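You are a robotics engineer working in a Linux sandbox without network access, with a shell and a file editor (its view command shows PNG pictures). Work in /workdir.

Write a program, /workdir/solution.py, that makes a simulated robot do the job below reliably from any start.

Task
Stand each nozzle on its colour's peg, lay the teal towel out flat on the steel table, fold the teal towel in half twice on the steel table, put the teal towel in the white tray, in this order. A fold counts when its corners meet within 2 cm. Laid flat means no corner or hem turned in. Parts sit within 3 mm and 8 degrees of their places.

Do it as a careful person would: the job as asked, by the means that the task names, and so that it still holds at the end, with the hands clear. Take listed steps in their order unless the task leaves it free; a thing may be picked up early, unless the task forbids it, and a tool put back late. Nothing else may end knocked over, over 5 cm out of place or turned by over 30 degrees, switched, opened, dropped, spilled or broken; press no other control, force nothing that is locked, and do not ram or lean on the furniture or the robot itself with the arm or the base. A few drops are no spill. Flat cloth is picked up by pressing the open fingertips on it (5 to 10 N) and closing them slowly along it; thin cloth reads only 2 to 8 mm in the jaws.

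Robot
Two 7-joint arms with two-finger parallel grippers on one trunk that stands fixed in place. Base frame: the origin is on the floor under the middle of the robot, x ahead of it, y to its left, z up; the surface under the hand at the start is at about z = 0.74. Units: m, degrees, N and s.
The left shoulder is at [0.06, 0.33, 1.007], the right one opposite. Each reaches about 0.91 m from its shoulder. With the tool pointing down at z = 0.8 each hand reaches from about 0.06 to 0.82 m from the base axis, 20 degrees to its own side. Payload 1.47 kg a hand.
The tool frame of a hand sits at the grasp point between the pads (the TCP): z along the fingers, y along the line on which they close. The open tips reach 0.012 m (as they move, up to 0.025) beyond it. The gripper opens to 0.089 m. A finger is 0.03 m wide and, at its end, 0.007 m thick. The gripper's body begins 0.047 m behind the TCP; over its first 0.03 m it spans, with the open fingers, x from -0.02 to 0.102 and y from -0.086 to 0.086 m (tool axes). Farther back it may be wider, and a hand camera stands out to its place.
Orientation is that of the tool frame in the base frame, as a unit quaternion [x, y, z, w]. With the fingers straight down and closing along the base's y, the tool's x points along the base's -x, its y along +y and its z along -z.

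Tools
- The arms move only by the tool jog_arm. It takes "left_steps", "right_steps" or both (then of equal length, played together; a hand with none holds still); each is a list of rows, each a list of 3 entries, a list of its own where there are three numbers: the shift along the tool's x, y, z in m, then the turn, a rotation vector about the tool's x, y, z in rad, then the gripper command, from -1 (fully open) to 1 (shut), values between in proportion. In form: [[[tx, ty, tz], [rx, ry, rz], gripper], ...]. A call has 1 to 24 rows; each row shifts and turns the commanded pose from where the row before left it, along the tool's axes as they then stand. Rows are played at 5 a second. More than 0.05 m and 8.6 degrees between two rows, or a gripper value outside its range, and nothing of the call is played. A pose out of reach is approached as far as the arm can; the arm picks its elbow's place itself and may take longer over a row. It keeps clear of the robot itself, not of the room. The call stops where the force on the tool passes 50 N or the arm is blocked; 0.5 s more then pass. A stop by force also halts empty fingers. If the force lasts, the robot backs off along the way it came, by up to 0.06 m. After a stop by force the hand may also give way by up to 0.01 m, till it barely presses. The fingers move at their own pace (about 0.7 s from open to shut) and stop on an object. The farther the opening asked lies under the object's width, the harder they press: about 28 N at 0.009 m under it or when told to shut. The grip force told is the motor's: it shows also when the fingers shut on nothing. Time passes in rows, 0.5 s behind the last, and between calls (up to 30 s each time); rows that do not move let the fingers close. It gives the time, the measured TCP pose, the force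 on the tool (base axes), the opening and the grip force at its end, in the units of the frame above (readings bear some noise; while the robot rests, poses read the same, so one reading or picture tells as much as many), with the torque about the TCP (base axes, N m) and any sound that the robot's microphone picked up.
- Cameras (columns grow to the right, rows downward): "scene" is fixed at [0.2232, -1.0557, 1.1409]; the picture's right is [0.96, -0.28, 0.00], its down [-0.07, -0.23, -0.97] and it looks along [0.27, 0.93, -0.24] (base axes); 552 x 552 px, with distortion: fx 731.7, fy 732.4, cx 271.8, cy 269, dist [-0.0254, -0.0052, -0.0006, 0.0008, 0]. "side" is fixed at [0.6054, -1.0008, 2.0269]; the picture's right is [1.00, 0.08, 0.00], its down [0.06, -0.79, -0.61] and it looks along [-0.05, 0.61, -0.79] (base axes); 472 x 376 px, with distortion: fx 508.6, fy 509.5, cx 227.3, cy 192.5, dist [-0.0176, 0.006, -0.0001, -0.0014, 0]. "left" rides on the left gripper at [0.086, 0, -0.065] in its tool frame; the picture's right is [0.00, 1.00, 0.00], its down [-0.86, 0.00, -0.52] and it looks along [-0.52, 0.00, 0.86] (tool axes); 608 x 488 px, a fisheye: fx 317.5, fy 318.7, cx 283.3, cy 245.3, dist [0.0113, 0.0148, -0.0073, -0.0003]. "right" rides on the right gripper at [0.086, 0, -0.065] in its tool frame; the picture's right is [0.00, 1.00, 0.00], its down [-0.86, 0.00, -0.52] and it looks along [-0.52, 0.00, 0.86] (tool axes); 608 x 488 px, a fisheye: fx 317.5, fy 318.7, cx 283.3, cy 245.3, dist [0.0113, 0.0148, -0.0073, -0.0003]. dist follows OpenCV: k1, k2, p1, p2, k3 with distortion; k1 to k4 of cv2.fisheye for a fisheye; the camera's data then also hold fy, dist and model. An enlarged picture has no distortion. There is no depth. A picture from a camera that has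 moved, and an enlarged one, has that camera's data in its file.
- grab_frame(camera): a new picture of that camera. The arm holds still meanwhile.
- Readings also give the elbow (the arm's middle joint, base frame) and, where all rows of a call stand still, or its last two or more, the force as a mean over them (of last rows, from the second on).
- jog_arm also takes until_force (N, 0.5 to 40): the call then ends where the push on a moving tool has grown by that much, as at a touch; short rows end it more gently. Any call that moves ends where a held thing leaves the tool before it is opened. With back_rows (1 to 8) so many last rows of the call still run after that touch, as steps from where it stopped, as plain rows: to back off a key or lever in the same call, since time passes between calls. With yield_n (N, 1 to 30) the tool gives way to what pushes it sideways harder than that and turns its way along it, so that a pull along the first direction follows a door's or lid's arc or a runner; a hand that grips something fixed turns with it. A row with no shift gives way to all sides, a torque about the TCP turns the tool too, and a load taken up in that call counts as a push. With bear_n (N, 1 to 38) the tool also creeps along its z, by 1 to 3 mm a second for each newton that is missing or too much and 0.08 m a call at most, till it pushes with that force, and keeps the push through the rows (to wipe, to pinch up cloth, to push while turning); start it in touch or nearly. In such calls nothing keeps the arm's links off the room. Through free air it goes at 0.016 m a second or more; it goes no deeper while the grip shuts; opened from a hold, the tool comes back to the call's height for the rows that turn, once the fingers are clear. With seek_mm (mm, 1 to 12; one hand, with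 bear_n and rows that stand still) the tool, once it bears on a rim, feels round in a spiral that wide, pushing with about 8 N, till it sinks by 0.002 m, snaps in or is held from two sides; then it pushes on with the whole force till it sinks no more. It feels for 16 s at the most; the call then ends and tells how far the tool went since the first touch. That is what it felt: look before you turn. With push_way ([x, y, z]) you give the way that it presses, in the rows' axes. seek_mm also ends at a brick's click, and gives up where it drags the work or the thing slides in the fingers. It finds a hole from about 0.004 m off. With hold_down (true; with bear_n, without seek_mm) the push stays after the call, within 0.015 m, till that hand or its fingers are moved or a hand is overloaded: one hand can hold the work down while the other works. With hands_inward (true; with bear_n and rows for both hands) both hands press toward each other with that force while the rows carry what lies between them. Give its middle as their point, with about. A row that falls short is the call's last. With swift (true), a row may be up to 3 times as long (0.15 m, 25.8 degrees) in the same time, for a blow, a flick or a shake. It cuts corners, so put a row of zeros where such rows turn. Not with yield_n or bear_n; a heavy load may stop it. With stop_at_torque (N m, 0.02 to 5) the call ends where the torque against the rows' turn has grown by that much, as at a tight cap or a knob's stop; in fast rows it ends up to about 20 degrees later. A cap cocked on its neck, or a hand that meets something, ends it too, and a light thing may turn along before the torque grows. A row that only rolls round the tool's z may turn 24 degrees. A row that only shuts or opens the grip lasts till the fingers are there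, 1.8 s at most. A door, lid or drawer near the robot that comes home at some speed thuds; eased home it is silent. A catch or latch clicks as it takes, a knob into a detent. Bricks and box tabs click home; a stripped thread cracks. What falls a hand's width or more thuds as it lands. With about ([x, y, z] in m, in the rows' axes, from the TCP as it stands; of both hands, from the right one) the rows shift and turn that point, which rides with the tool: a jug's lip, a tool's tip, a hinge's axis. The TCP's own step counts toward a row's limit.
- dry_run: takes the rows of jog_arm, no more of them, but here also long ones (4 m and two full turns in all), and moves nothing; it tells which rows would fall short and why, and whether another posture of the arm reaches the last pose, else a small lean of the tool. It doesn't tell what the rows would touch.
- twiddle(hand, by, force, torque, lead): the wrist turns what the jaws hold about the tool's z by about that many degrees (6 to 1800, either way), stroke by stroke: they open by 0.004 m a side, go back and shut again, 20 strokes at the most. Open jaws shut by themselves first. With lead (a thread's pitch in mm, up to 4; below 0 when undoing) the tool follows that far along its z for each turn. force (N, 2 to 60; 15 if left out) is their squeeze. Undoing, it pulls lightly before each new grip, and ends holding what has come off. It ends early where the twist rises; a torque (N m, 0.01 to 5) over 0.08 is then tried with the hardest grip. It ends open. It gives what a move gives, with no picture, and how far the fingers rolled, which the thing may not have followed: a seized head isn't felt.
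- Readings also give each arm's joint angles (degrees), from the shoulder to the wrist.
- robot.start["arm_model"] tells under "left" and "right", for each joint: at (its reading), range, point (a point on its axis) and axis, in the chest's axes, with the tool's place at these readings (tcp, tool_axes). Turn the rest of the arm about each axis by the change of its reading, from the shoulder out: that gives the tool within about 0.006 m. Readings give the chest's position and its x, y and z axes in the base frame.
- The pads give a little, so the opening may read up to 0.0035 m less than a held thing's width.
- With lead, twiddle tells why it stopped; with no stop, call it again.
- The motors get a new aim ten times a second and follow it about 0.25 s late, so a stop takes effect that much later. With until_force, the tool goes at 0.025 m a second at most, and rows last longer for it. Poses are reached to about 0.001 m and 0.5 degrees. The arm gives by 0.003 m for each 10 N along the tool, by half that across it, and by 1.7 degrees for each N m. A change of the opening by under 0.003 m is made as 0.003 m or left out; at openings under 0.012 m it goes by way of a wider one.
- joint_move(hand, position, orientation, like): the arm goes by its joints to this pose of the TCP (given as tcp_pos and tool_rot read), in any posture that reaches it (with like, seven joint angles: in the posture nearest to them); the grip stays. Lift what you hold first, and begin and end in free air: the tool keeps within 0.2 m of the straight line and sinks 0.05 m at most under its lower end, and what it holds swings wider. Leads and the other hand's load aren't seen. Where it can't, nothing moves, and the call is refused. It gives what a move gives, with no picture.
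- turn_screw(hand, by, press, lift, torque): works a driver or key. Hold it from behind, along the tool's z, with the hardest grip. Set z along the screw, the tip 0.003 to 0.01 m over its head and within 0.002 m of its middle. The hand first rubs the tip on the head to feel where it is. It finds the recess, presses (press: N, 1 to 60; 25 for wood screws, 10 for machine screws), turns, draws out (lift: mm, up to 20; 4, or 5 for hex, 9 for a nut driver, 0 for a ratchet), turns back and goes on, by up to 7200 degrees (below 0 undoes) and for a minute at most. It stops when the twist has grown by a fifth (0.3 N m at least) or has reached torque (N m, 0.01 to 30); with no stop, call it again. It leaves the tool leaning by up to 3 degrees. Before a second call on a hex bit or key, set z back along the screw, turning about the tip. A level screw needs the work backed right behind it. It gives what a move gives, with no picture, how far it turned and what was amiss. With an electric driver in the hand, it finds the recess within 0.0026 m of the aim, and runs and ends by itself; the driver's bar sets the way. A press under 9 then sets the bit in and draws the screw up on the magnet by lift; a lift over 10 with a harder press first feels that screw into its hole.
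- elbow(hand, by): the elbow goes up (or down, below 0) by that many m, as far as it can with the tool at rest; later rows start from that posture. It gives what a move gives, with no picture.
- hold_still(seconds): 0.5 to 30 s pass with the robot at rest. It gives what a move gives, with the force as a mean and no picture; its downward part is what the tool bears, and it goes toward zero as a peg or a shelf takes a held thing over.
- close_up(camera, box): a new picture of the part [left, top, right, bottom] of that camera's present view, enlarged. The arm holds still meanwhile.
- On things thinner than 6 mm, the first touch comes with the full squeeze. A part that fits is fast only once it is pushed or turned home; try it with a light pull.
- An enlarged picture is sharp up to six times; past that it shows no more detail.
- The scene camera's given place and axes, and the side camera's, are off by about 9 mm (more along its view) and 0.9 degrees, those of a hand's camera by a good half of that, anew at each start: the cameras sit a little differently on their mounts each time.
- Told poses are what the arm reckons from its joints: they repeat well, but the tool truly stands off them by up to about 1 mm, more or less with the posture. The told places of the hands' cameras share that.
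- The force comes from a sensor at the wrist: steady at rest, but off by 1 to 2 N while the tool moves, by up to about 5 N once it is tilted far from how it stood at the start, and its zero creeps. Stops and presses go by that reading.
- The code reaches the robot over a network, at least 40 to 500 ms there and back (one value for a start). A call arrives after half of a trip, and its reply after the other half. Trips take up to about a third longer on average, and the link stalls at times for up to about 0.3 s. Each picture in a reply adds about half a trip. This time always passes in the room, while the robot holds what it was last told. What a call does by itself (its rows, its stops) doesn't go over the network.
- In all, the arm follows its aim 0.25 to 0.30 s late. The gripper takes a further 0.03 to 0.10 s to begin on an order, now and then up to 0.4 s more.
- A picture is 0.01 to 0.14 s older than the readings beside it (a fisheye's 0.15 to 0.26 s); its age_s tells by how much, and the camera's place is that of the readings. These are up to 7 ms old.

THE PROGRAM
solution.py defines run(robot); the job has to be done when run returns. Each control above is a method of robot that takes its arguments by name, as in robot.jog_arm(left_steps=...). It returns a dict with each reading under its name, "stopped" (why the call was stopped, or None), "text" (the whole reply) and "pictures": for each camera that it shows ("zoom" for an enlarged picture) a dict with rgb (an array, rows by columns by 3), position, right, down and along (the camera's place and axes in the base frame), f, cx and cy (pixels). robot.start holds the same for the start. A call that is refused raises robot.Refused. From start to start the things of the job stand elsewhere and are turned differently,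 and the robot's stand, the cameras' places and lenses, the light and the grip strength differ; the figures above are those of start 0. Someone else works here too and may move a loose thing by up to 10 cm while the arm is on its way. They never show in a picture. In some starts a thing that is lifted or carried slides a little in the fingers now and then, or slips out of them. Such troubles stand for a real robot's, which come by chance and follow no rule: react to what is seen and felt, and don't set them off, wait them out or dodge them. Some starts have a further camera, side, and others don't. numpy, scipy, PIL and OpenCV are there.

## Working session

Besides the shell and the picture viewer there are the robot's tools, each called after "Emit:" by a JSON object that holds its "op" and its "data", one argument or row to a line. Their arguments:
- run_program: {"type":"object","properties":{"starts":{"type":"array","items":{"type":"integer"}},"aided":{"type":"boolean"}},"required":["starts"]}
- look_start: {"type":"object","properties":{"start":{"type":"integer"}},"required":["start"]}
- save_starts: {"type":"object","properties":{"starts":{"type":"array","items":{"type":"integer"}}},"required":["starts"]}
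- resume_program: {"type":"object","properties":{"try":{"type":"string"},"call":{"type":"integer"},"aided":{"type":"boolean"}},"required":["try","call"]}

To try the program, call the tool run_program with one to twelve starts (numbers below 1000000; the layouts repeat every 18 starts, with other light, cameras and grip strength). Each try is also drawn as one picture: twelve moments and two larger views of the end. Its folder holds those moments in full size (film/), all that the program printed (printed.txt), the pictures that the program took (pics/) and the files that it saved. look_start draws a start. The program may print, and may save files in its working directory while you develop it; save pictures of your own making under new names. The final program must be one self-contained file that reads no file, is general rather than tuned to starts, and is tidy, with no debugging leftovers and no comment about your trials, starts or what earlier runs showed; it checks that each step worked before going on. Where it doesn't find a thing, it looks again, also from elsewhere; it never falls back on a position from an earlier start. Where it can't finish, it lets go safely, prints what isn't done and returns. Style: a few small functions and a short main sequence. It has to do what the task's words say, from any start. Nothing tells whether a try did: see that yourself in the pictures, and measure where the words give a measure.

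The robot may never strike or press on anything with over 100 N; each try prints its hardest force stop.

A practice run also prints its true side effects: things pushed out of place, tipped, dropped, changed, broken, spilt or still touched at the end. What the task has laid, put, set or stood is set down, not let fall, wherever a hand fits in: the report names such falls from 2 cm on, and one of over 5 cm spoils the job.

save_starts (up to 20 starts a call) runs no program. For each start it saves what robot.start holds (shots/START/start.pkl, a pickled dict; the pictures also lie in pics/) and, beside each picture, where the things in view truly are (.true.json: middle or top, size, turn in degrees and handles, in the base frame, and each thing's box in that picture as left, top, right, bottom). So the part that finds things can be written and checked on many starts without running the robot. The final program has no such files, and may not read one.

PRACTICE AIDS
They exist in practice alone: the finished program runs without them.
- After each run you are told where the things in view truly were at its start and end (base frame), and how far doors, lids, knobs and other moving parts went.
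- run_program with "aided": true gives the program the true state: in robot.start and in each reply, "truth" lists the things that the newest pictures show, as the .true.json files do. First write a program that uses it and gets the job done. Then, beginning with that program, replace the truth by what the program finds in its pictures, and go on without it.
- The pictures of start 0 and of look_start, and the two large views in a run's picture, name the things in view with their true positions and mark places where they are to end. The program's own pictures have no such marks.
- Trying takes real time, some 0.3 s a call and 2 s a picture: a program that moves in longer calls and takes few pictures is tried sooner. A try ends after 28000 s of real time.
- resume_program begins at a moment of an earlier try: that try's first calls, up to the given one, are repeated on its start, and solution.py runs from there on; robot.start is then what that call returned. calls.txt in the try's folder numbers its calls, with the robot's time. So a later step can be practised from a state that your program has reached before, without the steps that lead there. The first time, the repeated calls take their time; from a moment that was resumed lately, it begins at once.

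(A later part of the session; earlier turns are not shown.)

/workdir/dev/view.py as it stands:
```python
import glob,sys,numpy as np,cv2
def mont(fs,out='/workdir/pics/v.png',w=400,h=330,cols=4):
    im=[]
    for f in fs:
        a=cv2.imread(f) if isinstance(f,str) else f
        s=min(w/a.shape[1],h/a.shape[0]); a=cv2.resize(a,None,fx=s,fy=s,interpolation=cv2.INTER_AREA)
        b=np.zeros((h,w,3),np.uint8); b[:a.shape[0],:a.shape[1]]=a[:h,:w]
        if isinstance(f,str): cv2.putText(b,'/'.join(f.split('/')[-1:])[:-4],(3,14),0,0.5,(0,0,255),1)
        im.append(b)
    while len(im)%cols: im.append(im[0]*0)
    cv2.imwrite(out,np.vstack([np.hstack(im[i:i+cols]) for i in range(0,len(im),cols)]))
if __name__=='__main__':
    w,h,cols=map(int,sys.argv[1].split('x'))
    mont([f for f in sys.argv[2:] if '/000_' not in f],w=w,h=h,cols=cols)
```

View /workdir/runs/004_start10/film.png

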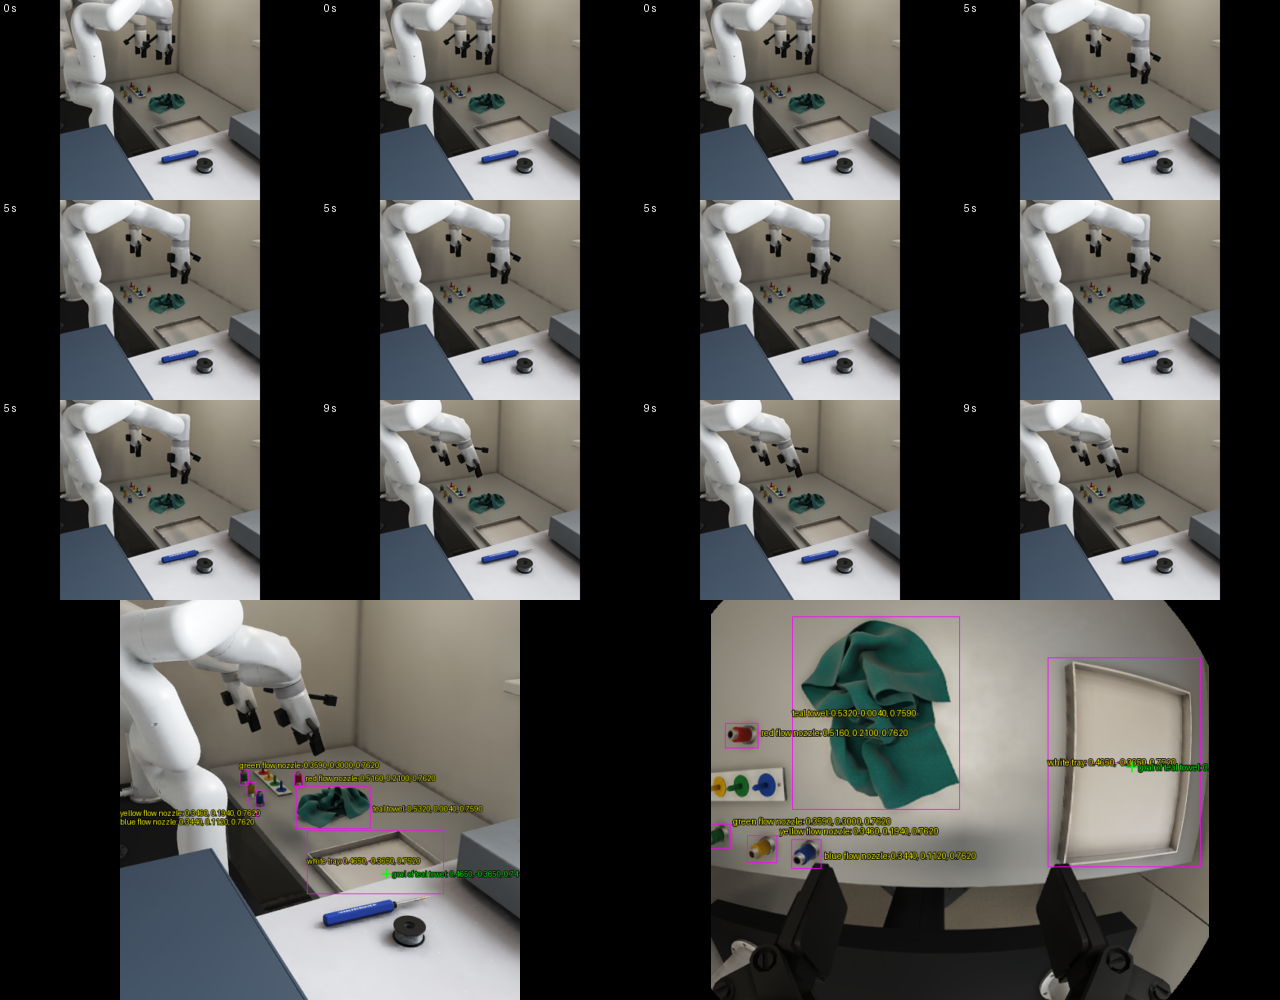

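```bash
cd /workdir/dev; cat > cam0.py <<'E'
import numpy as np, cv2, json
from scipy.spatial.transform import Rotation as Rot
def load(f):
    p=json.load(open(f[:-4]+'.json')); p['rgb']=cv2.imread(f)[:,:,::-1].copy()
    for k in('position','right','down','along'): p[k]=np.array(p[k])
    return p
class View:
    def __init__(self, picture, fix=np.zeros(6)):
        self.rgb = picture["rgb"]
        told = np.array([picture["right"], picture["down"], picture["along"]])
        self.axes = Rot.from_rotvec(fix[3:]).as_matrix() @ told
        self.origin = picture["position"] + fix[:3] @ told
        self.focal = np.array([picture["f"], picture.get("fy", picture["f"])])
        self.centre = np.array([picture["cx"], picture["cy"]])
        self.fisheye = picture["dist"] if picture.get("model") == "fisheye" else None
    def bend(self, angle):
        if self.fisheye is None: return np.tan(np.minimum(angle, 1.5))
        return angle * np.polyval([*self.fisheye[::-1], 1], angle ** 2)
    def project(self, points):
        local = (np.asarray(points) - self.origin) @ self.axes.T
        off = np.linalg.norm(local[..., :2], axis=-1, keepdims=True) + 1e-12
        return local[..., :2] / off * self.bend(np.minimum(np.arctan2(off, local[..., 2:]),1.45)) * self.focal + self.centre
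    def rays(self, pixels):
        flat = (np.asarray(pixels,float) - self.centre) / self.focal
        off = np.linalg.norm(flat, axis=-1, keepdims=True) + 1e-12
        table = np.linspace(0, 1.45, 1500)
        angle = np.interp(off, self.bend(table), table)
        return np.concatenate([flat / off * np.sin(angle), np.cos(angle)], -1) @ self.axes
    def on_plane(self, pixels, z):
        r = self.rays(pixels)
        return (self.origin + r * ((z - self.origin[2]) / r[..., 2:]))[..., :2]
    def plan(self, lo, hi, res, z, img=None):
        X, Y = np.meshgrid(np.arange(lo[0], hi[0], res), np.arange(lo[1], hi[1], res), indexing="ij")
        px = self.project(np.dstack([X, Y, X * 0 + z])).astype(np.float32)
        return cv2.remap(self.rgb if img is None else img, px[..., 0], px[..., 1], cv2.INTER_LINEAR)
E
cat > t1.py <<'E'
from cam0 import *
import pickle
# zoomed side views for sizes
v=View(load('../runs/002_start0/pics/004_zoom.png')); print(v.rgb.shape, v.focal)
im=v.rgb[:,:,::-1].copy()
P=np.array([0.498,0.133,0.74]); d=np.linalg.norm(P-v.origin); print('mm/px nozzle',d/v.focal[0]*1000, 'elev',np.degrees(np.arcsin((v.origin[2]-0.76)/d)))
P=np.array([0.598,0.185,0.74]); d=np.linalg.norm(P-v.origin); print('mm/px peg',d/v.focal[0]*1000)
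a=cv2.resize(im[200:430,130:560],None,fx=3,fy=3,interpolation=cv2.INTER_CUBIC)
for i in range(0,a.shape[0],30): cv2.line(a,(0,i),(8,i),(0,0,255),1)
v=View(load('../runs/004_start1/pics/005_left.png'))
b=v.plan((0.42,0.08),(0.765,0.56),0.0005,0.747)[::-1,::-1,::-1]
print(a.shape,b.shape)
cv2.imwrite('../pics/v.png',np.hstack([a[:690,:1290],b[:690]]))
E
python3 t1.py
```

```text
(552, 552, 3) [4035.6 4035.6]
mm/px nozzle 0.3182249906964276 elev 17.25339990720619
mm/px peg 0.33617360629444715
(690, 1266, 3) (690, 960, 3)
```

View /workdir/pics/v.png

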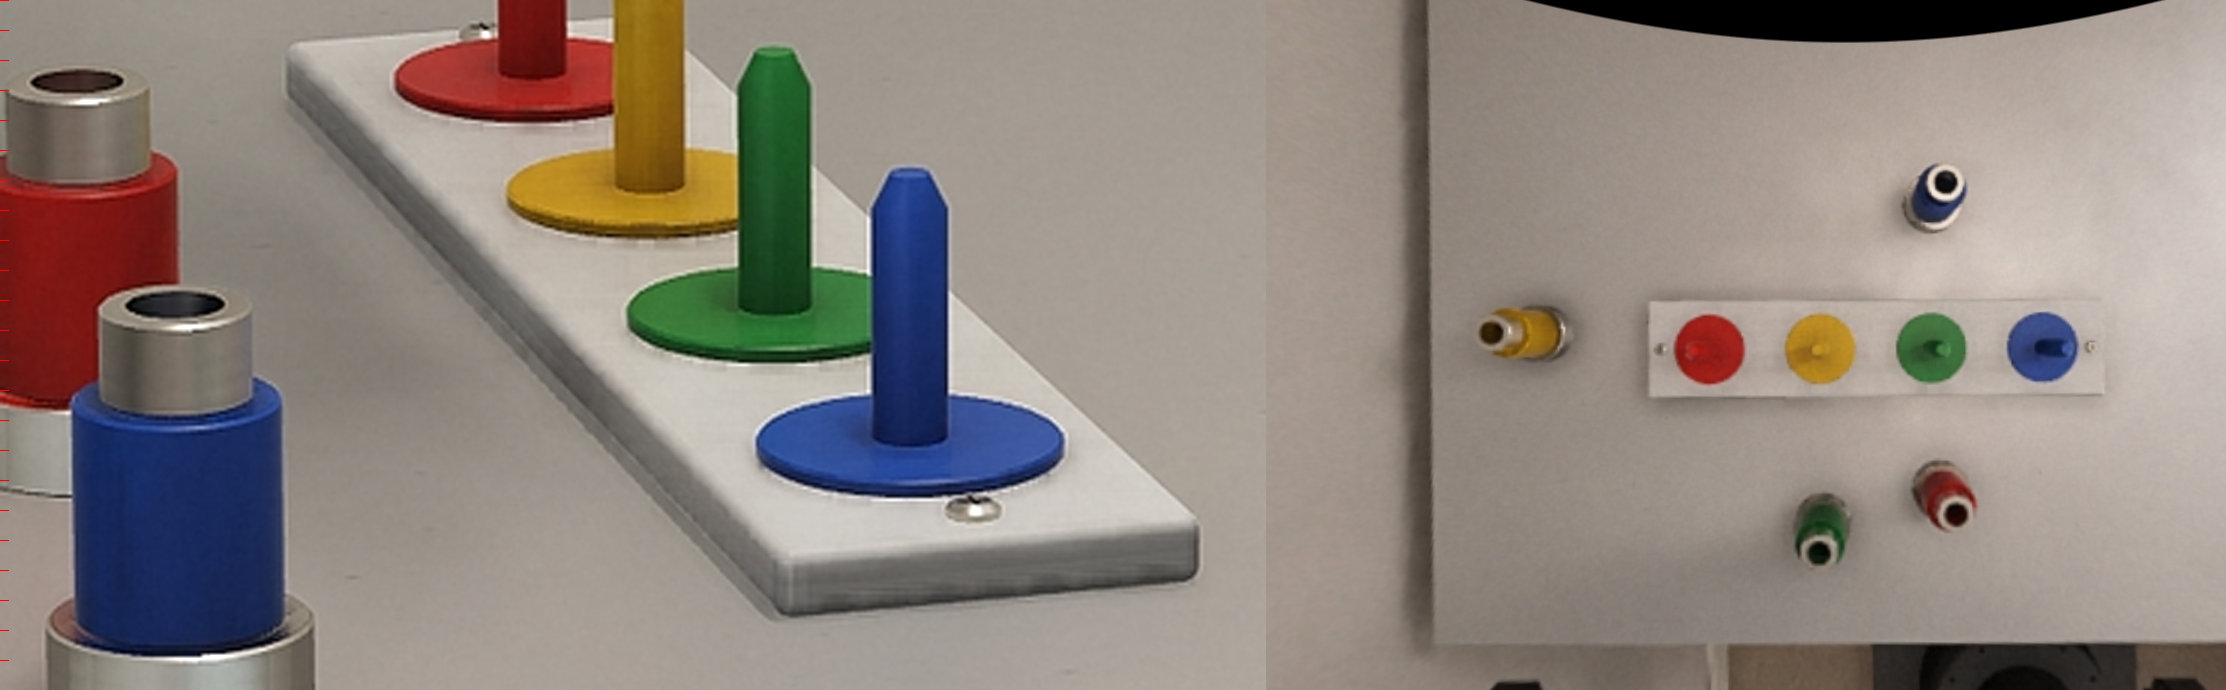

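```bash
cd /workdir/dev; cat > t2.py <<'E'
from cam0 import *
import glob
def hsv(rgb):
    img=rgb.astype(np.float32)
    f=img.reshape(-1,3)[::7]; v=f.max(1)
    ok=(v>np.percentile(v,60))&(f.min(1)>0.7*v)&(v<250)
    white=np.median(f[ok],0)
    return cv2.cvtColor(img/white,cv2.COLOR_RGB2HSV),white
rows=[]
for s in range(18):
  for c in('left','right'):
    f=f'../shots/{s}/pics/000_{c}.png'; p=load(f); H,w=hsv(p['rgb'])
    out=f'{s} {c[0]} {w.astype(int)} '
    for t in sorted(json.load(open(f[:-4]+'.true.json'))['things'],key=lambda t:t['name']):
        if 'nozzle' in t['name'] or 'towel' in t['name']:
            l,tp,r,b=t['box']; a=H[max(tp,0):b,max(l,0):r].reshape(-1,3); a=a[(a[:,1]>0.45)&(a[:,2]>0.08)]
            if len(a)>20:
                h=(a[:,0]+30)%360-30
                out+=f"|{t['name'][0]} h{np.percentile(h,[10,50,90]).astype(int)} s{np.median(a[:,1]):.2f} v{np.median(a[:,2]):.2f}"
    if s%3==1: print(out)
    if c=='left' or s==13:
        vis=cv2.cvtColor(np.dstack([H[...,0],np.clip((H[...,1]-0.15)*4,0,1),np.ones_like(H[...,0])]),cv2.COLOR_HSV2BGR)
        rows.append((vis*255).astype(np.uint8))
from view import mont
mont(rows[:20],w=330,h=265,cols=5)
E
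python3 t2.py
```

```text
1 l [174 162 152] |b h[224 226 228] s0.73 v0.41|g h[110 127 131] s0.55 v0.27|r h[1 3 8] s0.71 v0.41|t h[174 178 181] s0.63 v0.36|y h[36 40 42] s0.78 v0.52
1 r [162 155 149] |b h[224 225 227] s0.75 v0.52|g h[126 131 133] s0.67 v0.38|r h[1 1 3] s0.81 v0.66|t h[175 179 181] s0.64 v0.52|y h[39 41 43] s0.79 v0.69
4 l [143 138 128] |b h[224 226 228] s0.66 v0.56|g h[121 130 133] s0.65 v0.33|r h[0 2 7] s0.72 v0.57|t h[177 181 183] s0.63 v0.42|y h[38 41 42] s0.73 v0.62
4 r [168 161 152] |b h[223 225 228] s0.72 v0.53|g h[124 130 133] s0.65 v0.41|r h[0 1 4] s0.74 v0.62|t h[178 181 183] s0.65 v0.48|y h[39 41 43] s0.76 v0.66
7 l [158 143 128] |b h[226 227 230] s0.59 v0.55|r h[ 1  3 10] s0.60 v0.69|t h[176 178 180] s0.62 v0.45|y h[37 40 41] s0.73 v0.65
7 r [155 146 135] |b h[223 225 228] s0.74 v0.48|g h[120 130 134] s0.61 v0.37|r h[0 2 8] s0.78 v0.58|t h[173 177 180] s0.68 v0.46|y h[36 41 43] s0.80 v0.64
10 l [153 145 131] |b h[223 225 228] s0.60 v0.43|g h[113 122 126] s0.53 v0.39|r h[ 2  4 11] s0.70 v0.49|t h[170 174 177] s0.64 v0.48|y h[37 39 41] s0.66 v0.57
10 r [143 153 151] |b h[222 223 225] s0.71 v0.45|g h[129 132 134] s0.69 v0.31|r h[0 2 4] s0.77 v0.49|t h[174 176 179] s0.70 v0.49|y h[40 41 43] s0.79 v0.64
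13 l [166 159 147] |b h[224 225 227] s0.69 v0.45|g h[119 130 133] s0.52 v0.38|r h[1 3 7] s0.71 v0.40|t h[173 178 180] s0.61 v0.35|y h[38 40 42] s0.72 v0.54
13 r [59 58 54] |b h[226 227 230] s0.86 v0.56|g h[120 128 131] s0.80 v0.41|r h[0 2 8] s0.87 v0.68|t h[175 179 182] s0.74 v0.59|y h[38 42 45] s0.84 v0.85
16 l [139 133 123] |b h[224 226 228] s0.65 v0.53|g h[126 130 132] s0.62 v0.31|r h[0 2 5] s0.72 v0.62|t h[175 179 182] s0.62 v0.37|y h[38 41 42] s0.79 v0.69
16 r [141 136 127] |b h[223 225 229] s0.75 v0.61|g h[121 130 136] s0.64 v0.30|r h[0 2 8] s0.79 v0.60|t h[174 179 184] s0.65 v0.44|y h[37 41 42] s0.79 v0.71
```

View /workdir/pics/v.png

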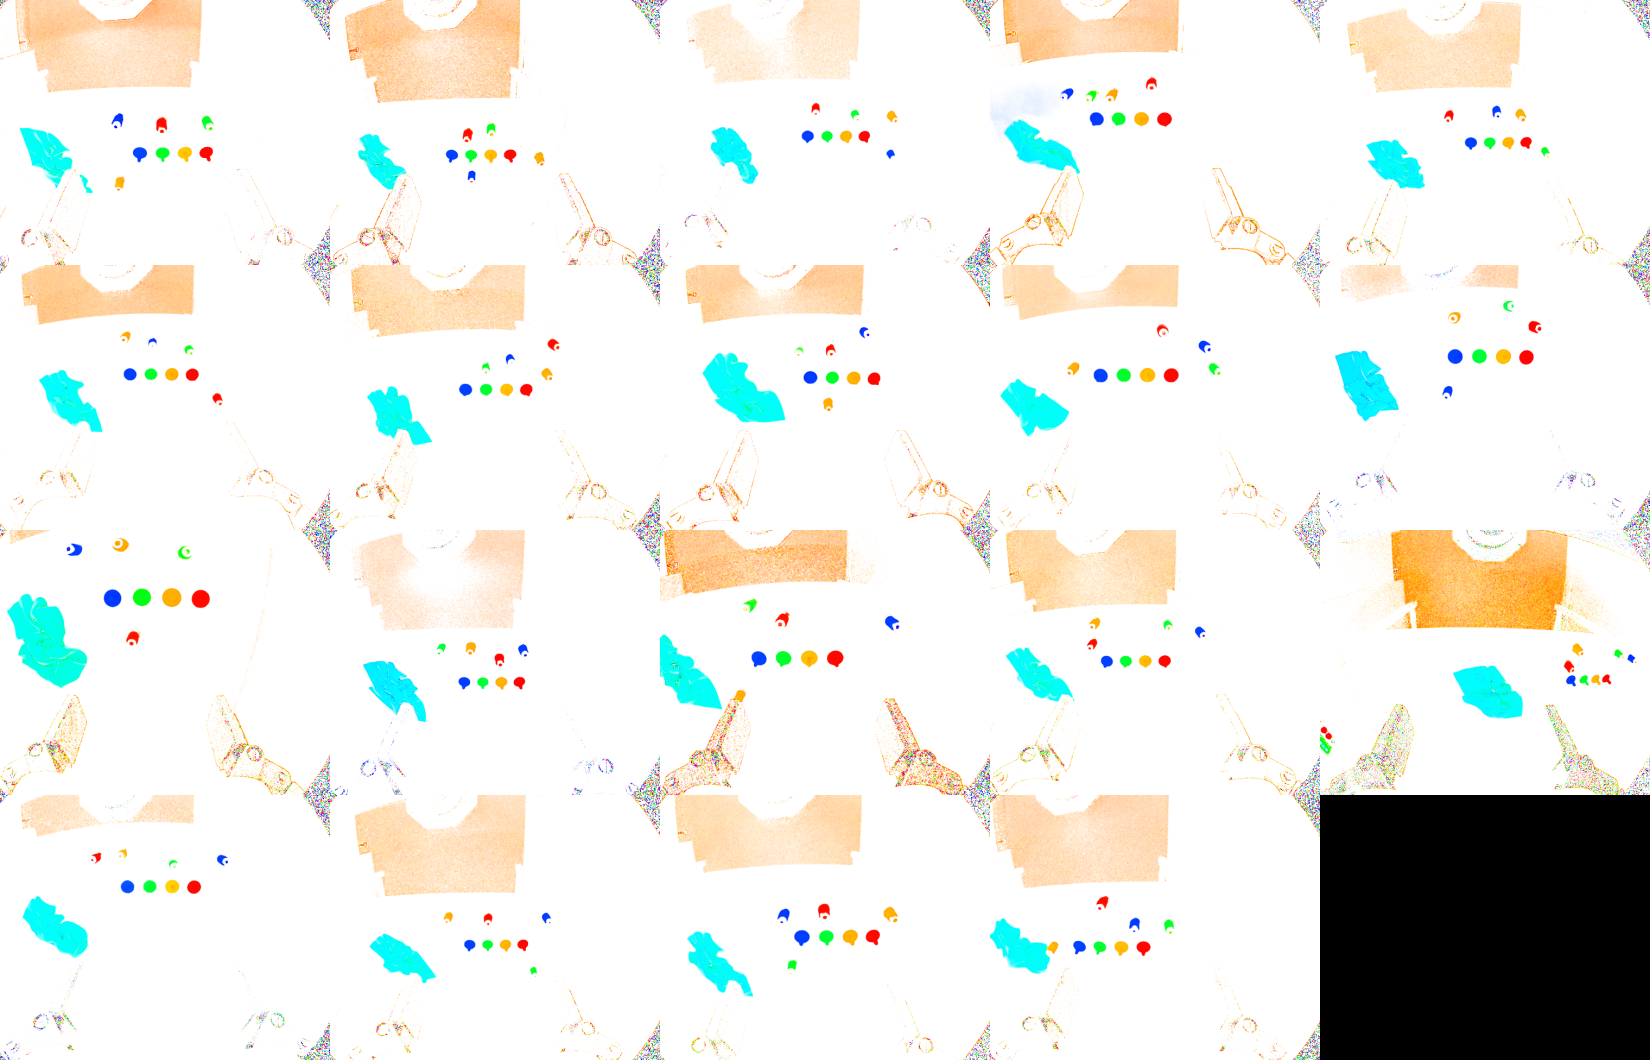

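```bash
cd /workdir/dev; cat > p0_head.py <<'E'
"""Nozzles onto their pegs, then the towel: spread, folded twice and put in the tray.

Lengths are in m and angles in degrees, in the robot's base frame.
"""
import itertools

import cv2
import numpy as np
from scipy import ndimage
from scipy.optimize import least_squares
from scipy.spatial.transform import Rotation

HANDS = ("left", "right")
SIDE = {"left": 1, "right": -1}
TABLE = 0.74                    # height of the table top
OPEN = 0.089                    # widest opening of a gripper
TIPS = 0.025                    # nearly shut fingertips reach this far beyond the TCP

HUES = {"red": (2, 14), "yellow": (42, 12), "green": (127, 25), "blue": (225, 18), "teal": (179, 24)}
COLOURS = ("red", "yellow", "green", "blue")
DISC_Z, DISC_RADIUS, PEG_HEIGHT = TABLE + 0.007, 0.017, 0.030
BODY_RADIUS, BODY_LENGTH, BODY_MIDDLE = 0.011, 0.025, 0.0215    # a nozzle's coloured part


class Unfinished(Exception):
    """A step cannot be completed."""


def unit(vector):
    return np.asarray(vector, float) / (np.linalg.norm(vector, axis=-1, keepdims=True) + 1e-12)


def heading(degrees):
    return np.stack([np.cos(np.radians(degrees)), np.sin(np.radians(degrees))], -1)


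def bearing(vector):
    return np.degrees(np.arctan2(vector[..., 1], vector[..., 0]))


def distance(a, b):
    return np.linalg.norm(np.asarray(a) - b, axis=-1)


E
cat > p1_view.py <<'E'
# ---------------------------------------------------------------- pictures

class View:
    """A hand camera's picture; `fix` (shift, turn, in the camera's axes) corrects its told pose."""

    def __init__(self, picture, fix):
        self.picture = picture
        told = np.array([picture["right"], picture["down"], picture["along"]])
        self.axes = Rotation.from_rotvec(fix[3:]).as_matrix() @ told
        self.origin = picture["position"] + fix[:3] @ told
        self.focal = np.array([picture["f"], picture.get("fy", picture["f"])])
        self.centre = np.array([picture["cx"], picture["cy"]])
        self.fisheye = picture["dist"] if picture.get("model") == "fisheye" else None
        self._balanced = None

    def bend(self, angle):
        if self.fisheye is None:
            return np.tan(angle)
        return angle * np.polyval([*self.fisheye[::-1], 1], angle ** 2)

    def project(self, points):
        local = (np.asarray(points) - self.origin) @ self.axes.T
        angle = np.arctan2(np.linalg.norm(local[..., :2], axis=-1, keepdims=True), local[..., 2:])
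        return unit(local[..., :2]) * self.bend(np.minimum(angle, 1.45)) * self.focal + self.centre

    def rays(self, pixels):
        flat = (np.asarray(pixels, float) - self.centre) / self.focal
        angles = np.linspace(0, 1.45, 1500)
        angle = np.interp(np.linalg.norm(flat, axis=-1, keepdims=True), self.bend(angles), angles)
        return np.concatenate([unit(flat) * np.sin(angle), np.cos(angle)], -1) @ self.axes

    def on_plane(self, pixels, z):
        rays = self.rays(pixels)
        return (self.origin + rays * (z - self.origin[2]) / np.minimum(rays[..., 2:], -0.01))[..., :2]

    def sample(self, image, points, z):
        """What `image` shows at these (x, y) places on the level z."""
        pixels = self.project(np.concatenate([points, np.full_like(points[..., :1], z)], -1)).astype(np.float32)
        return cv2.remap(image, pixels[..., 0], pixels[..., 1], cv2.INTER_LINEAR)

    @property
    def balanced(self):
        """The picture with the grey of the room scaled to (1, 1, 1)."""
        if self._balanced is None:
            image = cv2.GaussianBlur(self.picture["rgb"].astype(np.float32), (0, 0), 0.7)
            pixels = image.reshape(-1, 3)[::7]
            value = pixels.max(1)
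            grey = (value > np.percentile(value, 60)) & (pixels.min(1) > 0.7 * value)
            self._balanced = image / (np.median(pixels[grey], 0) if grey.any() else value.mean()).astype(np.float32)
        return self._balanced

    def mask(self, colour):
        hue, saturation, value = cv2.split(cv2.cvtColor(self.balanced, cv2.COLOR_RGB2HSV))
        middle, spread = HUES[colour]
        near = np.abs((hue - middle + 180) % 360 - 180) < spread
        vivid = saturation > (0.42 if colour in ("red", "yellow") else 0.28)
        return (near & vivid & (saturation * value > 0.07)).astype(np.uint8)

    def blobs(self, colour, z, least=3e-5):
        """Patches of a colour, as (place, area, outline in pixels), taken to lie on the level z."""
        found = []
        for outline in cv2.findContours(self.mask(colour), cv2.RETR_EXTERNAL, cv2.CHAIN_APPROX_NONE)[0]:
            if cv2.contourArea(outline) < 12:
                continue
            pixels = outline[:, 0].astype(float)
            moments = cv2.moments(cv2.convexHull((self.on_plane(pixels, z) * 1000).astype(np.float32)))
            area = moments["m00"] * 1e-6
            if least < area < 3e-3:
                found.append((np.array([moments["m10"], moments["m01"]]) / moments["m00"] / 1000, area, pixels))
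        return found


E
cat > p2_rig.py <<'E'
# ---------------------------------------------------------------- arms

def attitude(yaw, lean):
    """Fingers down, turned by `yaw` (0: camera toward the robot), the tips swung by `lean` (x, y)."""
    return (Rotation.from_rotvec([lean[1], -lean[0], 0], degrees=True)
            * Rotation.from_euler("z", yaw, degrees=True) * Rotation.from_quat([0, 1, 0, 0]))


class Rig:
    """Both arms, driven by absolute poses [x, y, z, yaw, lean x, lean y, opening]."""

    def __init__(self, robot):
        self.robot = robot
        self.reading = dict(robot.start)
        self.fix = {hand: np.zeros(6) for hand in HANDS}
        self.aim = {}
        for hand in HANDS:
            yaw = SIDE[hand] * (self.reading[hand + "_joint angles"][6] + 170)
            gap = 0 if self.reading[hand + "_grasp_force"] > 5 else self.width(hand)
            self.aim[hand] = np.array([0, 0, 0, yaw, 0, 0, gap])
            self.sync(hand)

    def call(self, control, **arguments):
        reply = getattr(self.robot, control)(**arguments)
        self.reading.update(reply)
        return reply

    def place(self, hand):
        return np.array(self.reading[hand + "_tcp_pos"])

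    def force(self, hand):
        return np.array(self.reading[hand + "_wrist_force"])

    def width(self, hand):
        return self.reading[hand + "_grip_width"]

    def look(self, hand):
        return View(self.call("grab_frame", camera=hand)["pictures"][hand], self.fix[hand])

    def sync(self, hand):
        """Take the measured pose as the commanded one."""
        measured = Rotation.from_quat(self.reading[hand + "_tool_rot"])
        along = measured.apply([0, 0, 1])
        lean = unit(along[:2]) * np.degrees(np.arctan2(np.hypot(*along[:2]), -along[2]))
        last = self.aim[hand][3]
        yaw = last - (attitude(last, lean).inv() * measured).as_rotvec(degrees=True)[2]
        self.aim[hand] = np.r_[self.place(hand), yaw, lean, self.aim[hand][6]]

    def pose(self, hand, at=(), z=None, yaw=None, lean=None, gap=None):
        """The present pose with the given parts changed."""
        pose = self.aim[hand].copy()
        pose[:len(at)] = at
        for part, value in ((2, z), (3, yaw), (slice(4, 6), lean), (6, gap)):
            if value is not None:
                pose[part] = value
        return pose

    def rows(self, hand, track):
        rows = []
        for a, b in zip([self.aim[hand], *track], track):
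            back = attitude(a[3], a[4:6]).inv()
            rows.append([back.apply(b[:3] - a[:3]).round(6).tolist(),
                         (back * attitude(b[3], b[4:6])).as_rotvec().round(6).tolist(),
                         float(np.clip(1 - 2 * b[6] / OPEN, -1, 1))])
        return rows

    def play(self, tracks, **options):
        """Play one pose a row; tells whether the hands went all the way."""
        for first in range(0, len(next(iter(tracks.values()))), 24):
            part = {hand: track[first:first + 24] for hand, track in tracks.items()}
            reply = self.call("jog_arm", **{hand + "_steps": self.rows(hand, part[hand]) for hand in part}, **options)
            arrived = not reply["stopped"]
            for hand in part:
                self.aim[hand] = part[hand][-1].copy()
                if reply["stopped"] or "bear_n" in options or distance(self.aim[hand][:3], self.place(hand)) > 0.006:
                    if not reply["stopped"] and "bear_n" not in options: note("  MISS", hand, self.aim[hand], self.place(hand))  #D
                    arrived = arrived and "bear_n" in options
                    self.sync(hand)
            if not arrived:
                return False
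        return True

    def move(self, ways, step=0.045, **options):
        """Go straight from pose to pose; `ways` holds equally many poses for each hand that moves."""
        turn = 22 if options.get("swift") else 8
        tracks = {hand: [self.aim[hand]] for hand in ways}
        for poses in zip(*ways.values()):
            changes = [pose - tracks[hand][-1] for hand, pose in zip(ways, poses)]
            count = max(max(np.linalg.norm(c[:3]) / step, (abs(c[3]) + np.hypot(*c[4:6])) / turn) for c in changes)
            count = max(1, int(np.ceil(count - 1e-6)))
            for hand, pose in zip(ways, poses):
                tracks[hand] += list(np.linspace(tracks[hand][-1], pose, count + 1)[1:])
        return self.play({hand: track[1:] for hand, track in tracks.items()}, **options)

    def go(self, hand, at=(), z=None, yaw=None, lean=None, gap=None, **options):
        return self.move({hand: [self.pose(hand, at, z, yaw, lean, gap)]}, **options)

    def raise_elbow(self, hand):
        self.call("elbow", hand=hand, by=0.2)
        self.sync(hand)


E
cat > p3_survey.py <<'E'
# ---------------------------------------------------------------- survey

def disc_centre(view, outline):
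    points = view.on_plane(outline, DISC_Z)
    fit = least_squares(lambda p: distance(points, p[:2]) - p[2], [*points.mean(0), DISC_RADIUS],
                        loss="cauchy", f_scale=0.0004, x_scale=0.001)
    on_circle = np.mean(np.abs(fit.fun) < 0.0012)
    return fit.x[:2] if on_circle > 0.6 and abs(fit.x[2] - DISC_RADIUS) < 0.002 else None


def find_pegs(view):
    """The four discs, one of each colour, in an evenly spaced row; None if they are not all seen."""
    discs = [[centre for _, _, outline in view.blobs(colour, DISC_Z, 5e-4)
              if (centre := disc_centre(view, outline)) is not None] for colour in COLOURS]
    for row in itertools.product(*discs):
        row = np.array(row)
        steps = np.diff(row[np.argsort(row[:, np.ptp(row, axis=0).argmax()])], axis=0)
        if distance(steps, steps.mean(0)).max() < 0.005 and 0.04 < np.linalg.norm(steps.mean(0)) < 0.08:
            return row
    return None


def calibrate(rig, shots, pegs):
    """Fit the hand cameras' mounting errors and the pegs' places to the discs seen in (hand, view) shots."""
    sightings = []
    for hand, view in shots:
        for index, colour in enumerate(COLOURS):
            for place, _, outline in view.blobs(colour, DISC_Z, 5e-4):
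                if distance(place, pegs[index]) < 0.03 and (centre := disc_centre(view, outline)) is not None:
                    sightings.append((HANDS.index(hand), view.picture, index, view.project([*centre, DISC_Z])))

    def misfit(p):
        fixes, places = p[:12].reshape(2, 6), p[12:].reshape(4, 2)
        errors = [View(picture, fixes[hand]).on_plane(pixel, DISC_Z) - places[index]
                  for hand, picture, index, pixel in sightings]
        return np.r_[np.ravel(errors) / 0.0004, (fixes / np.repeat([0.004, 0.008], 3)).ravel(),
                     (places - pegs).ravel() / 0.03]

    fit = least_squares(misfit, np.r_[np.zeros(12), pegs.ravel()], loss="soft_l1", f_scale=2, x_scale=0.001)
    rig.fix = dict(zip(HANDS, fit.x[:12].reshape(2, 6)))
    note("calib", len(sightings), [s[0] for s in sightings].count(1), "rms mm", np.sqrt(np.mean(fit.fun[:-20] ** 2)) * 0.4, "fix", fit.x[:12] * 1000, "pegs", fit.x[12:])  #D
    return fit.x[12:].reshape(4, 2)


def table_edge(view, start, outward):
    """How far from `start` the table ends in the direction `outward`: the sharpest long step into the dark."""
    reach = np.arange(0.06, 0.3, 0.002)
    along = np.linspace(-0.08, 0.08, 41)[:, None, None] * np.array([outward[1], -outward[0]])
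    band = view.sample(view.balanced, start + reach[:, None] * outward + along, TABLE)
    level = np.log(band + 0.05)
    drop = np.median((level[:, :-4] - level[:, 4:]).max(-1) * (band[:, 4:].sum(-1) > 0), 0)
    first = np.argmax(drop > min(0.18, 0.7 * drop.max()))
    return reach[2:-2][first + drop[first:first + 5].argmax()]


class Bench:
    """The fixed things: the pegs, the table's front edge and the wall along its left edge."""

    def __init__(self, pegs, view):
        self.pegs = dict(zip(COLOURS, pegs))
        self.rack = pegs.mean(0)
        self.front = self.rack[0] - table_edge(view, self.rack, np.array([-1, 0]))
        self.wall = self.rack[1] + table_edge(view, self.rack + [0, 0.06], np.array([0, 1])) + 0.06
        self.rack_end = pegs[:, 1].min() - 0.03


def turn_cameras_outward(rig):
    """The wrists start near a joint limit, where the elbows would swing wide: turn them before going anywhere."""
    ways = {}
    for hand in HANDS:
        yaw, goal = rig.aim[hand][3], 180 * SIDE[hand]
        ways[hand] = [rig.pose(hand, yaw=yaw + 0.22 * (goal - yaw)),
                      rig.pose(hand, (0.42, 0.24 * SIDE[hand], 1.02), yaw=yaw + 0.5 * (goal - yaw)),
                      rig.pose(hand, (0.42, 0.24 * SIDE[hand], 1.02), yaw=goal, lean=(0, 0), gap=OPEN)]
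    rig.move(ways, swift=True)
    for hand in HANDS:
        rig.raise_elbow(hand)


def survey(rig):
    """Find the pegs, and calibrate both hand cameras on them from several sides."""
    shots = [(hand, View(rig.robot.start["pictures"][hand], rig.fix[hand])) for hand in HANDS]
    turn_cameras_outward(rig)
    pegs = find_pegs(shots[0][1])
    for place in ((0.42, 0.26, 1.0), (0.55, 0.28, 0.98), (0.45, 0.12, 1.0), (0.34, 0.28, 0.98)):
        if pegs is None:
            rig.go("left", place, lean=(20, 0))
            pegs = find_pegs(rig.look("left"))
    if pegs is None:
        raise Unfinished("the pegs were not found")
    x, y = pegs.mean(0)
    for hand, at, yaw, lean in (("left", (x, y - 0.06, 0.96), 90, (0, 0)),
                                ("left", (x + 0.01, y, 0.86), 180, (5, 0)),
                                ("left", (x - 0.07, y, 0.97), 180, (15, 0))):
        rig.go(hand, at, yaw=yaw, lean=lean, swift=True)
        shots.append((hand, rig.look(hand)))
    overview = shots[-1][1].picture
    for at, yaw, lean in (((x - 0.06, y - 0.30, 0.98), -180, (20, 20)), ((x - 0.03, y - 0.26, 0.90), -260, (5, 15))):
        rig.go("right", at, yaw=yaw, lean=lean, swift=True)
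        shots.append(("right", rig.look("right")))
    rig.go("right", (0.42, -0.24, 1.02), yaw=-180, lean=(0, 0), swift=True)
    pegs = calibrate(rig, shots, pegs)
    return Bench(pegs, View(overview, rig.fix["left"]))


E
cat > dbg.py <<'E'
import time as _time, pickle as _pickle
_LOG = []
_T0 = _time.time()
_ROB = None
def _fmt(a):
    if isinstance(a, (float, np.floating)): return f"{a:.4f}".rstrip("0")
    if isinstance(a, np.ndarray) and a.dtype.kind == "f": return str(np.round(a, 4).tolist()).replace(" ", "")
    if isinstance(a, dict): return "{" + " ".join(f"{k}:{_fmt(v)}" for k, v in a.items()) + "}"
    if isinstance(a, (list, tuple)): return "[" + ",".join(_fmt(v) for v in a) + "]"
    return str(a)
def note(*a):
    if _ROB is None: print(*map(_fmt, a)); return
    with open("log.txt", "a") as f: f.write(f"[{_ROB.n} {_ROB.last.get('clock', 0):.0f}s] " + " ".join(map(_fmt, a)) + "\n")
def truth(name):
    for t in (_ROB.last.get("truth") or [] if _ROB else []):
        if name in t["name"]: return t
def tt():
    t = truth("towel")
    return t and (t["own_corners"], t["lies_open"])
def peek(*cams):
    for c in cams:
        if c in _ROB.start["pictures"] or c == "scene": _ROB.grab_frame(camera=c)
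def dump(tag, obj):
    if _ROB is not None: _pickle.dump(obj, open(f"d{_ROB.n:03d}_{tag}.pkl", "wb"))
def dimg(tag, img):
    if _ROB is not None: cv2.imwrite(f"d{_ROB.n:03d}_{tag}.png", img)
class _Spy:
    def __init__(s, robot):
        s.robot, s.start, s.Refused, s.n, s.last = robot, robot.start, robot.Refused, 0, dict(robot.start)
    def __getattr__(s, name):
        def f(**k):
            r = getattr(s.robot, name)(**k)
            s.n += 1; s.last.update(r)
            with open("trace.txt", "a") as o:
                t = truth("towel")
                o.write(f"{s.n} {name} t={s.last['clock']} w={_time.time()-_T0:.0f} " + _fmt({a: (len(b) if a.endswith('steps') else b) for a, b in k.items()}) + " " + " ".join(f"{h[0]}:{s.last[h+'_tcp_pos']} F{s.last[h+'_wrist_force']} g{s.last[h+'_grip_width']}/{s.last[h+'_grasp_force']} e{s.last[h+'_elbow']} q{s.last[h+'_joint angles']}".replace(", ", ",") for h in HANDS if h + "_steps" in k or k.get("hand") == h) + (f" T{t['own_corners']} {t['lies_open']}".replace(", ", ",") if t and name == "grab_frame" else "") + (f" STOP {r['stopped']}" if r.get("stopped") else "") + "".join(" | " + l for l in r["text"].split("\n") if not l.startswith(("left_", "right_", "chest", "clock", "left joints allow", "right joints allow")) and name not in ("grab_frame", "close_up")) + "\n")
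            if name in ("grab_frame", "close_up") and s.last.get("truth"):
                with open("truths.txt", "a") as o: o.write(repr((s.n, s.last["truth"])) + "\n")
            return r
        return f
_run = run
def run(robot):
    global _ROB
    _ROB = _Spy(robot)
    _run(_ROB)
E
cat > build.py <<'E'
import sys, glob, re
final = '--final' in sys.argv
extra = [a for a in sys.argv[1:] if a.endswith('.py')]
src = ''.join(open(f).read() for f in sorted(glob.glob('/workdir/dev/p[0-9]*.py')))
if final:
    src = ''.join(l for l in src.splitlines(True) if not l.rstrip().endswith('#D')).rstrip() + '\n'
else:
    src += ''.join('\n' + open(f).read() for f in extra)
    if 'def run(' not in src: src += '\ndef run(robot): pass\n'
    src += '\n' + open('/workdir/dev/dbg.py').read()
    open('/workdir/dev/sol.py', 'w').write(src)
if '--lib' not in sys.argv: open('/workdir/solution.py', 'w').write(src)
compile(src, 's', 'exec')
E
cat > e4.py <<'E'
def run(robot):
    rig = Rig(robot)
    bench = survey(rig)
    note("bench", vars(bench), truth("steel table"))
    if abs(bench.wall - 0.472) < 0.02:
        rig.go("left", (bench.rack[0], bench.wall - 0.1, 0.9), yaw=180, lean=(0, 35), gap=0)
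        rig.go("left", (bench.rack[0], bench.wall - 0.04, 0.9))
        rig.go("left", (bench.rack[0], bench.wall + 0.04, 0.9), until_force=2)
        note("wall touch", rig.place("left"), rig.force("left"))
E
python3 build.py e4.py
```

```text
(no output)
```

Emit:
{"op": "run_program", "data": {
  "starts": [10,13,17],
  "aided": true
}}

```text
start 10: the program ran to its end; ended at 26 s after 17 calls; force stops 0; side effects: none; picture: runs/005_start10/film.png
truly, at the start (base frame, m): red flow nozzle middle [0.516, 0.21, 0.762], turned 70.0 degrees; yellow flow nozzle middle [0.346, 0.194, 0.762], turned -46.0 degrees; green flow nozzle middle [0.359, 0.3, 0.762], turned -140.0 degrees; blue flow nozzle middle [0.344, 0.112, 0.762], turned 57.0 degrees; teal towel middle [0.532, 0.004, 0.759], its own corners [[0.476, 0.003, 0.741], [0.438, -0.102, 0.741], [0.54, -0.09, 0.741], [0.562, 0.047, 0.776]], 32% lying open; steel table top [0.585, -0.05, 0.74], turned -90.0 degrees; white tray top [0.465, -0.365, 0.744], turned -90.0 degrees; white tray middle [0.465, -0.365, 0.752], turned -90.0 degrees
truly, at the end (base frame, m): red flow nozzle middle [0.516, 0.21, 0.762], turned 70.0 degrees; yellow flow nozzle middle [0.346, 0.194, 0.762], turned -46.0 degrees; green flow nozzle middle [0.359, 0.3, 0.762], turned -140.0 degrees; blue flow nozzle middle [0.344, 0.112, 0.762], turned 57.0 degrees; teal towel middle [0.532, 0.004, 0.759], its own corners [[0.476, 0.003, 0.741], [0.438, -0.102, 0.741], [0.54, -0.09, 0.741], [0.562, 0.047, 0.776]], 32% lying open; steel table top [0.585, -0.05, 0.74], turned -90.0 degrees; white tray top [0.465, -0.365, 0.744], turned -90.0 degrees; white tray middle [0.465, -0.365, 0.752], turned -90.0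 degrees; bench multimeter range knob middle [0.479, -0.638, 0.949], turned to 0.0 degrees (shut 0.0, open 180.0)
truly, parts that move: bench multimeter range knob turns from 0 (shut) to 180 (open) degrees: 0 at the start, 0 to 0 on the way, 0 at the end

start 13: the program ran to its end; ended at 18 s after 14 calls; force stops 0; side effects: none; picture: runs/005_start13/film.png
truly, at the start (base frame, m): red flow nozzle middle [0.532, 0.192, 0.762], turned -171.0 degrees; yellow flow nozzle middle [0.476, 0.205, 0.762], turned 87.0 degrees; green flow nozzle middle [0.484, 0.387, 0.762], turned -80.0 degrees; blue flow nozzle middle [0.5, 0.474, 0.762], turned 64.0 degrees; teal towel middle [0.642, -0.033, 0.762], its own corners [[0.594, -0.038, 0.741], [0.567, -0.154, 0.741], [0.648, -0.129, 0.75], [0.756, 0.084, 0.741]], 32% lying open; steel table top [0.735, 0.0, 0.74], turned -90.0 degrees; white tray top [0.615, -0.315, 0.744], turned -90.0 degrees
truly, at the end (base frame, m): red flow nozzle middle [0.532, 0.192, 0.762], turned -171.0 degrees; yellow flow nozzle middle [0.476, 0.205, 0.762], turned 87.0 degrees; green flow nozzle middle [0.484, 0.387, 0.762], turned -80.0 degrees; blue flow nozzle middle [0.5, 0.474, 0.762], turned 64.0 degrees; teal towel middle [0.642, -0.033, 0.762], its own corners [[0.594, -0.038, 0.741], [0.567, -0.154, 0.741], [0.648, -0.129, 0.75], [0.756, 0.084, 0.741]], 32% lying open; steel table top [0.735, 0.0, 0.74], turned -90.0 degrees; white tray top [0.615, -0.315, 0.744], turned -90.0 degrees; white tray middle [0.615, -0.315, 0.752], turned -90.0 degrees; cordless soldering iron middle [0.402, -0.63, 0.909], turned -6.0 degrees; bench multimeter range knob middle [0.629, -0.588, 0.949], turned to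 0.0 degrees (shut 0.0, open 180.0)
truly, parts that move: bench multimeter range knob turns from 0 (shut) to 180 (open) degrees: 0 at the start, 0 to 0 on the way, 0 at the end

start 17: the program ran to its end; ended at 19 s after 14 calls; force stops 0; side effects: none; picture: runs/005_start17/film.png
truly, at the start (base frame, m): red flow nozzle middle [0.52, 0.351, 0.762], turned -55.0 degrees; yellow flow nozzle middle [0.639, 0.2, 0.762], turned -155.0 degrees; green flow nozzle middle [0.575, 0.491, 0.762], turned -147.0 degrees; blue flow nozzle middle [0.572, 0.416, 0.762], turned -21.0 degrees; teal towel middle [0.66, 0.074, 0.761], its own corners [[0.609, 0.054, 0.741], [0.595, -0.032, 0.773], [0.693, -0.007, 0.76], [0.674, 0.102, 0.798]], 25% lying open; steel table top [0.785, 0.05, 0.74], turned -90.0 degrees; white tray top [0.665, -0.265, 0.744], turned -90.0 degrees
truly, at the end (base frame, m): red flow nozzle middle [0.52, 0.351, 0.762], turned -55.0 degrees; yellow flow nozzle middle [0.639, 0.2, 0.762], turned -155.0 degrees; green flow nozzle middle [0.575, 0.491, 0.762], turned -147.0 degrees; blue flow nozzle middle [0.572, 0.416, 0.762], turned -21.0 degrees; teal towel middle [0.66, 0.074, 0.761], its own corners [[0.609, 0.054, 0.741], [0.595, -0.032, 0.773], [0.693, -0.007, 0.76], [0.674, 0.102, 0.798]], 25% lying open; steel table top [0.785, 0.05, 0.74], turned -90.0 degrees; white tray top [0.665, -0.265, 0.744], turned -90.0 degrees; cordless soldering iron middle [0.452, -0.58, 0.909], turned -6.0 degrees; white tray middle [0.665, -0.265, 0.752], turned -90.0 degrees; bench multimeter range knob middle [0.679, -0.538, 0.949], turned to 0.0 degrees (shut 0.0, open 180.0); reel of solder middle [0.46, -0.65, 0.911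], turned -90.0 degrees
truly, parts that move: bench multimeter range knob turns from 0 (shut) to 180 (open) degrees: 0 at the start, 0 to 0 on the way, 0 at the end
```

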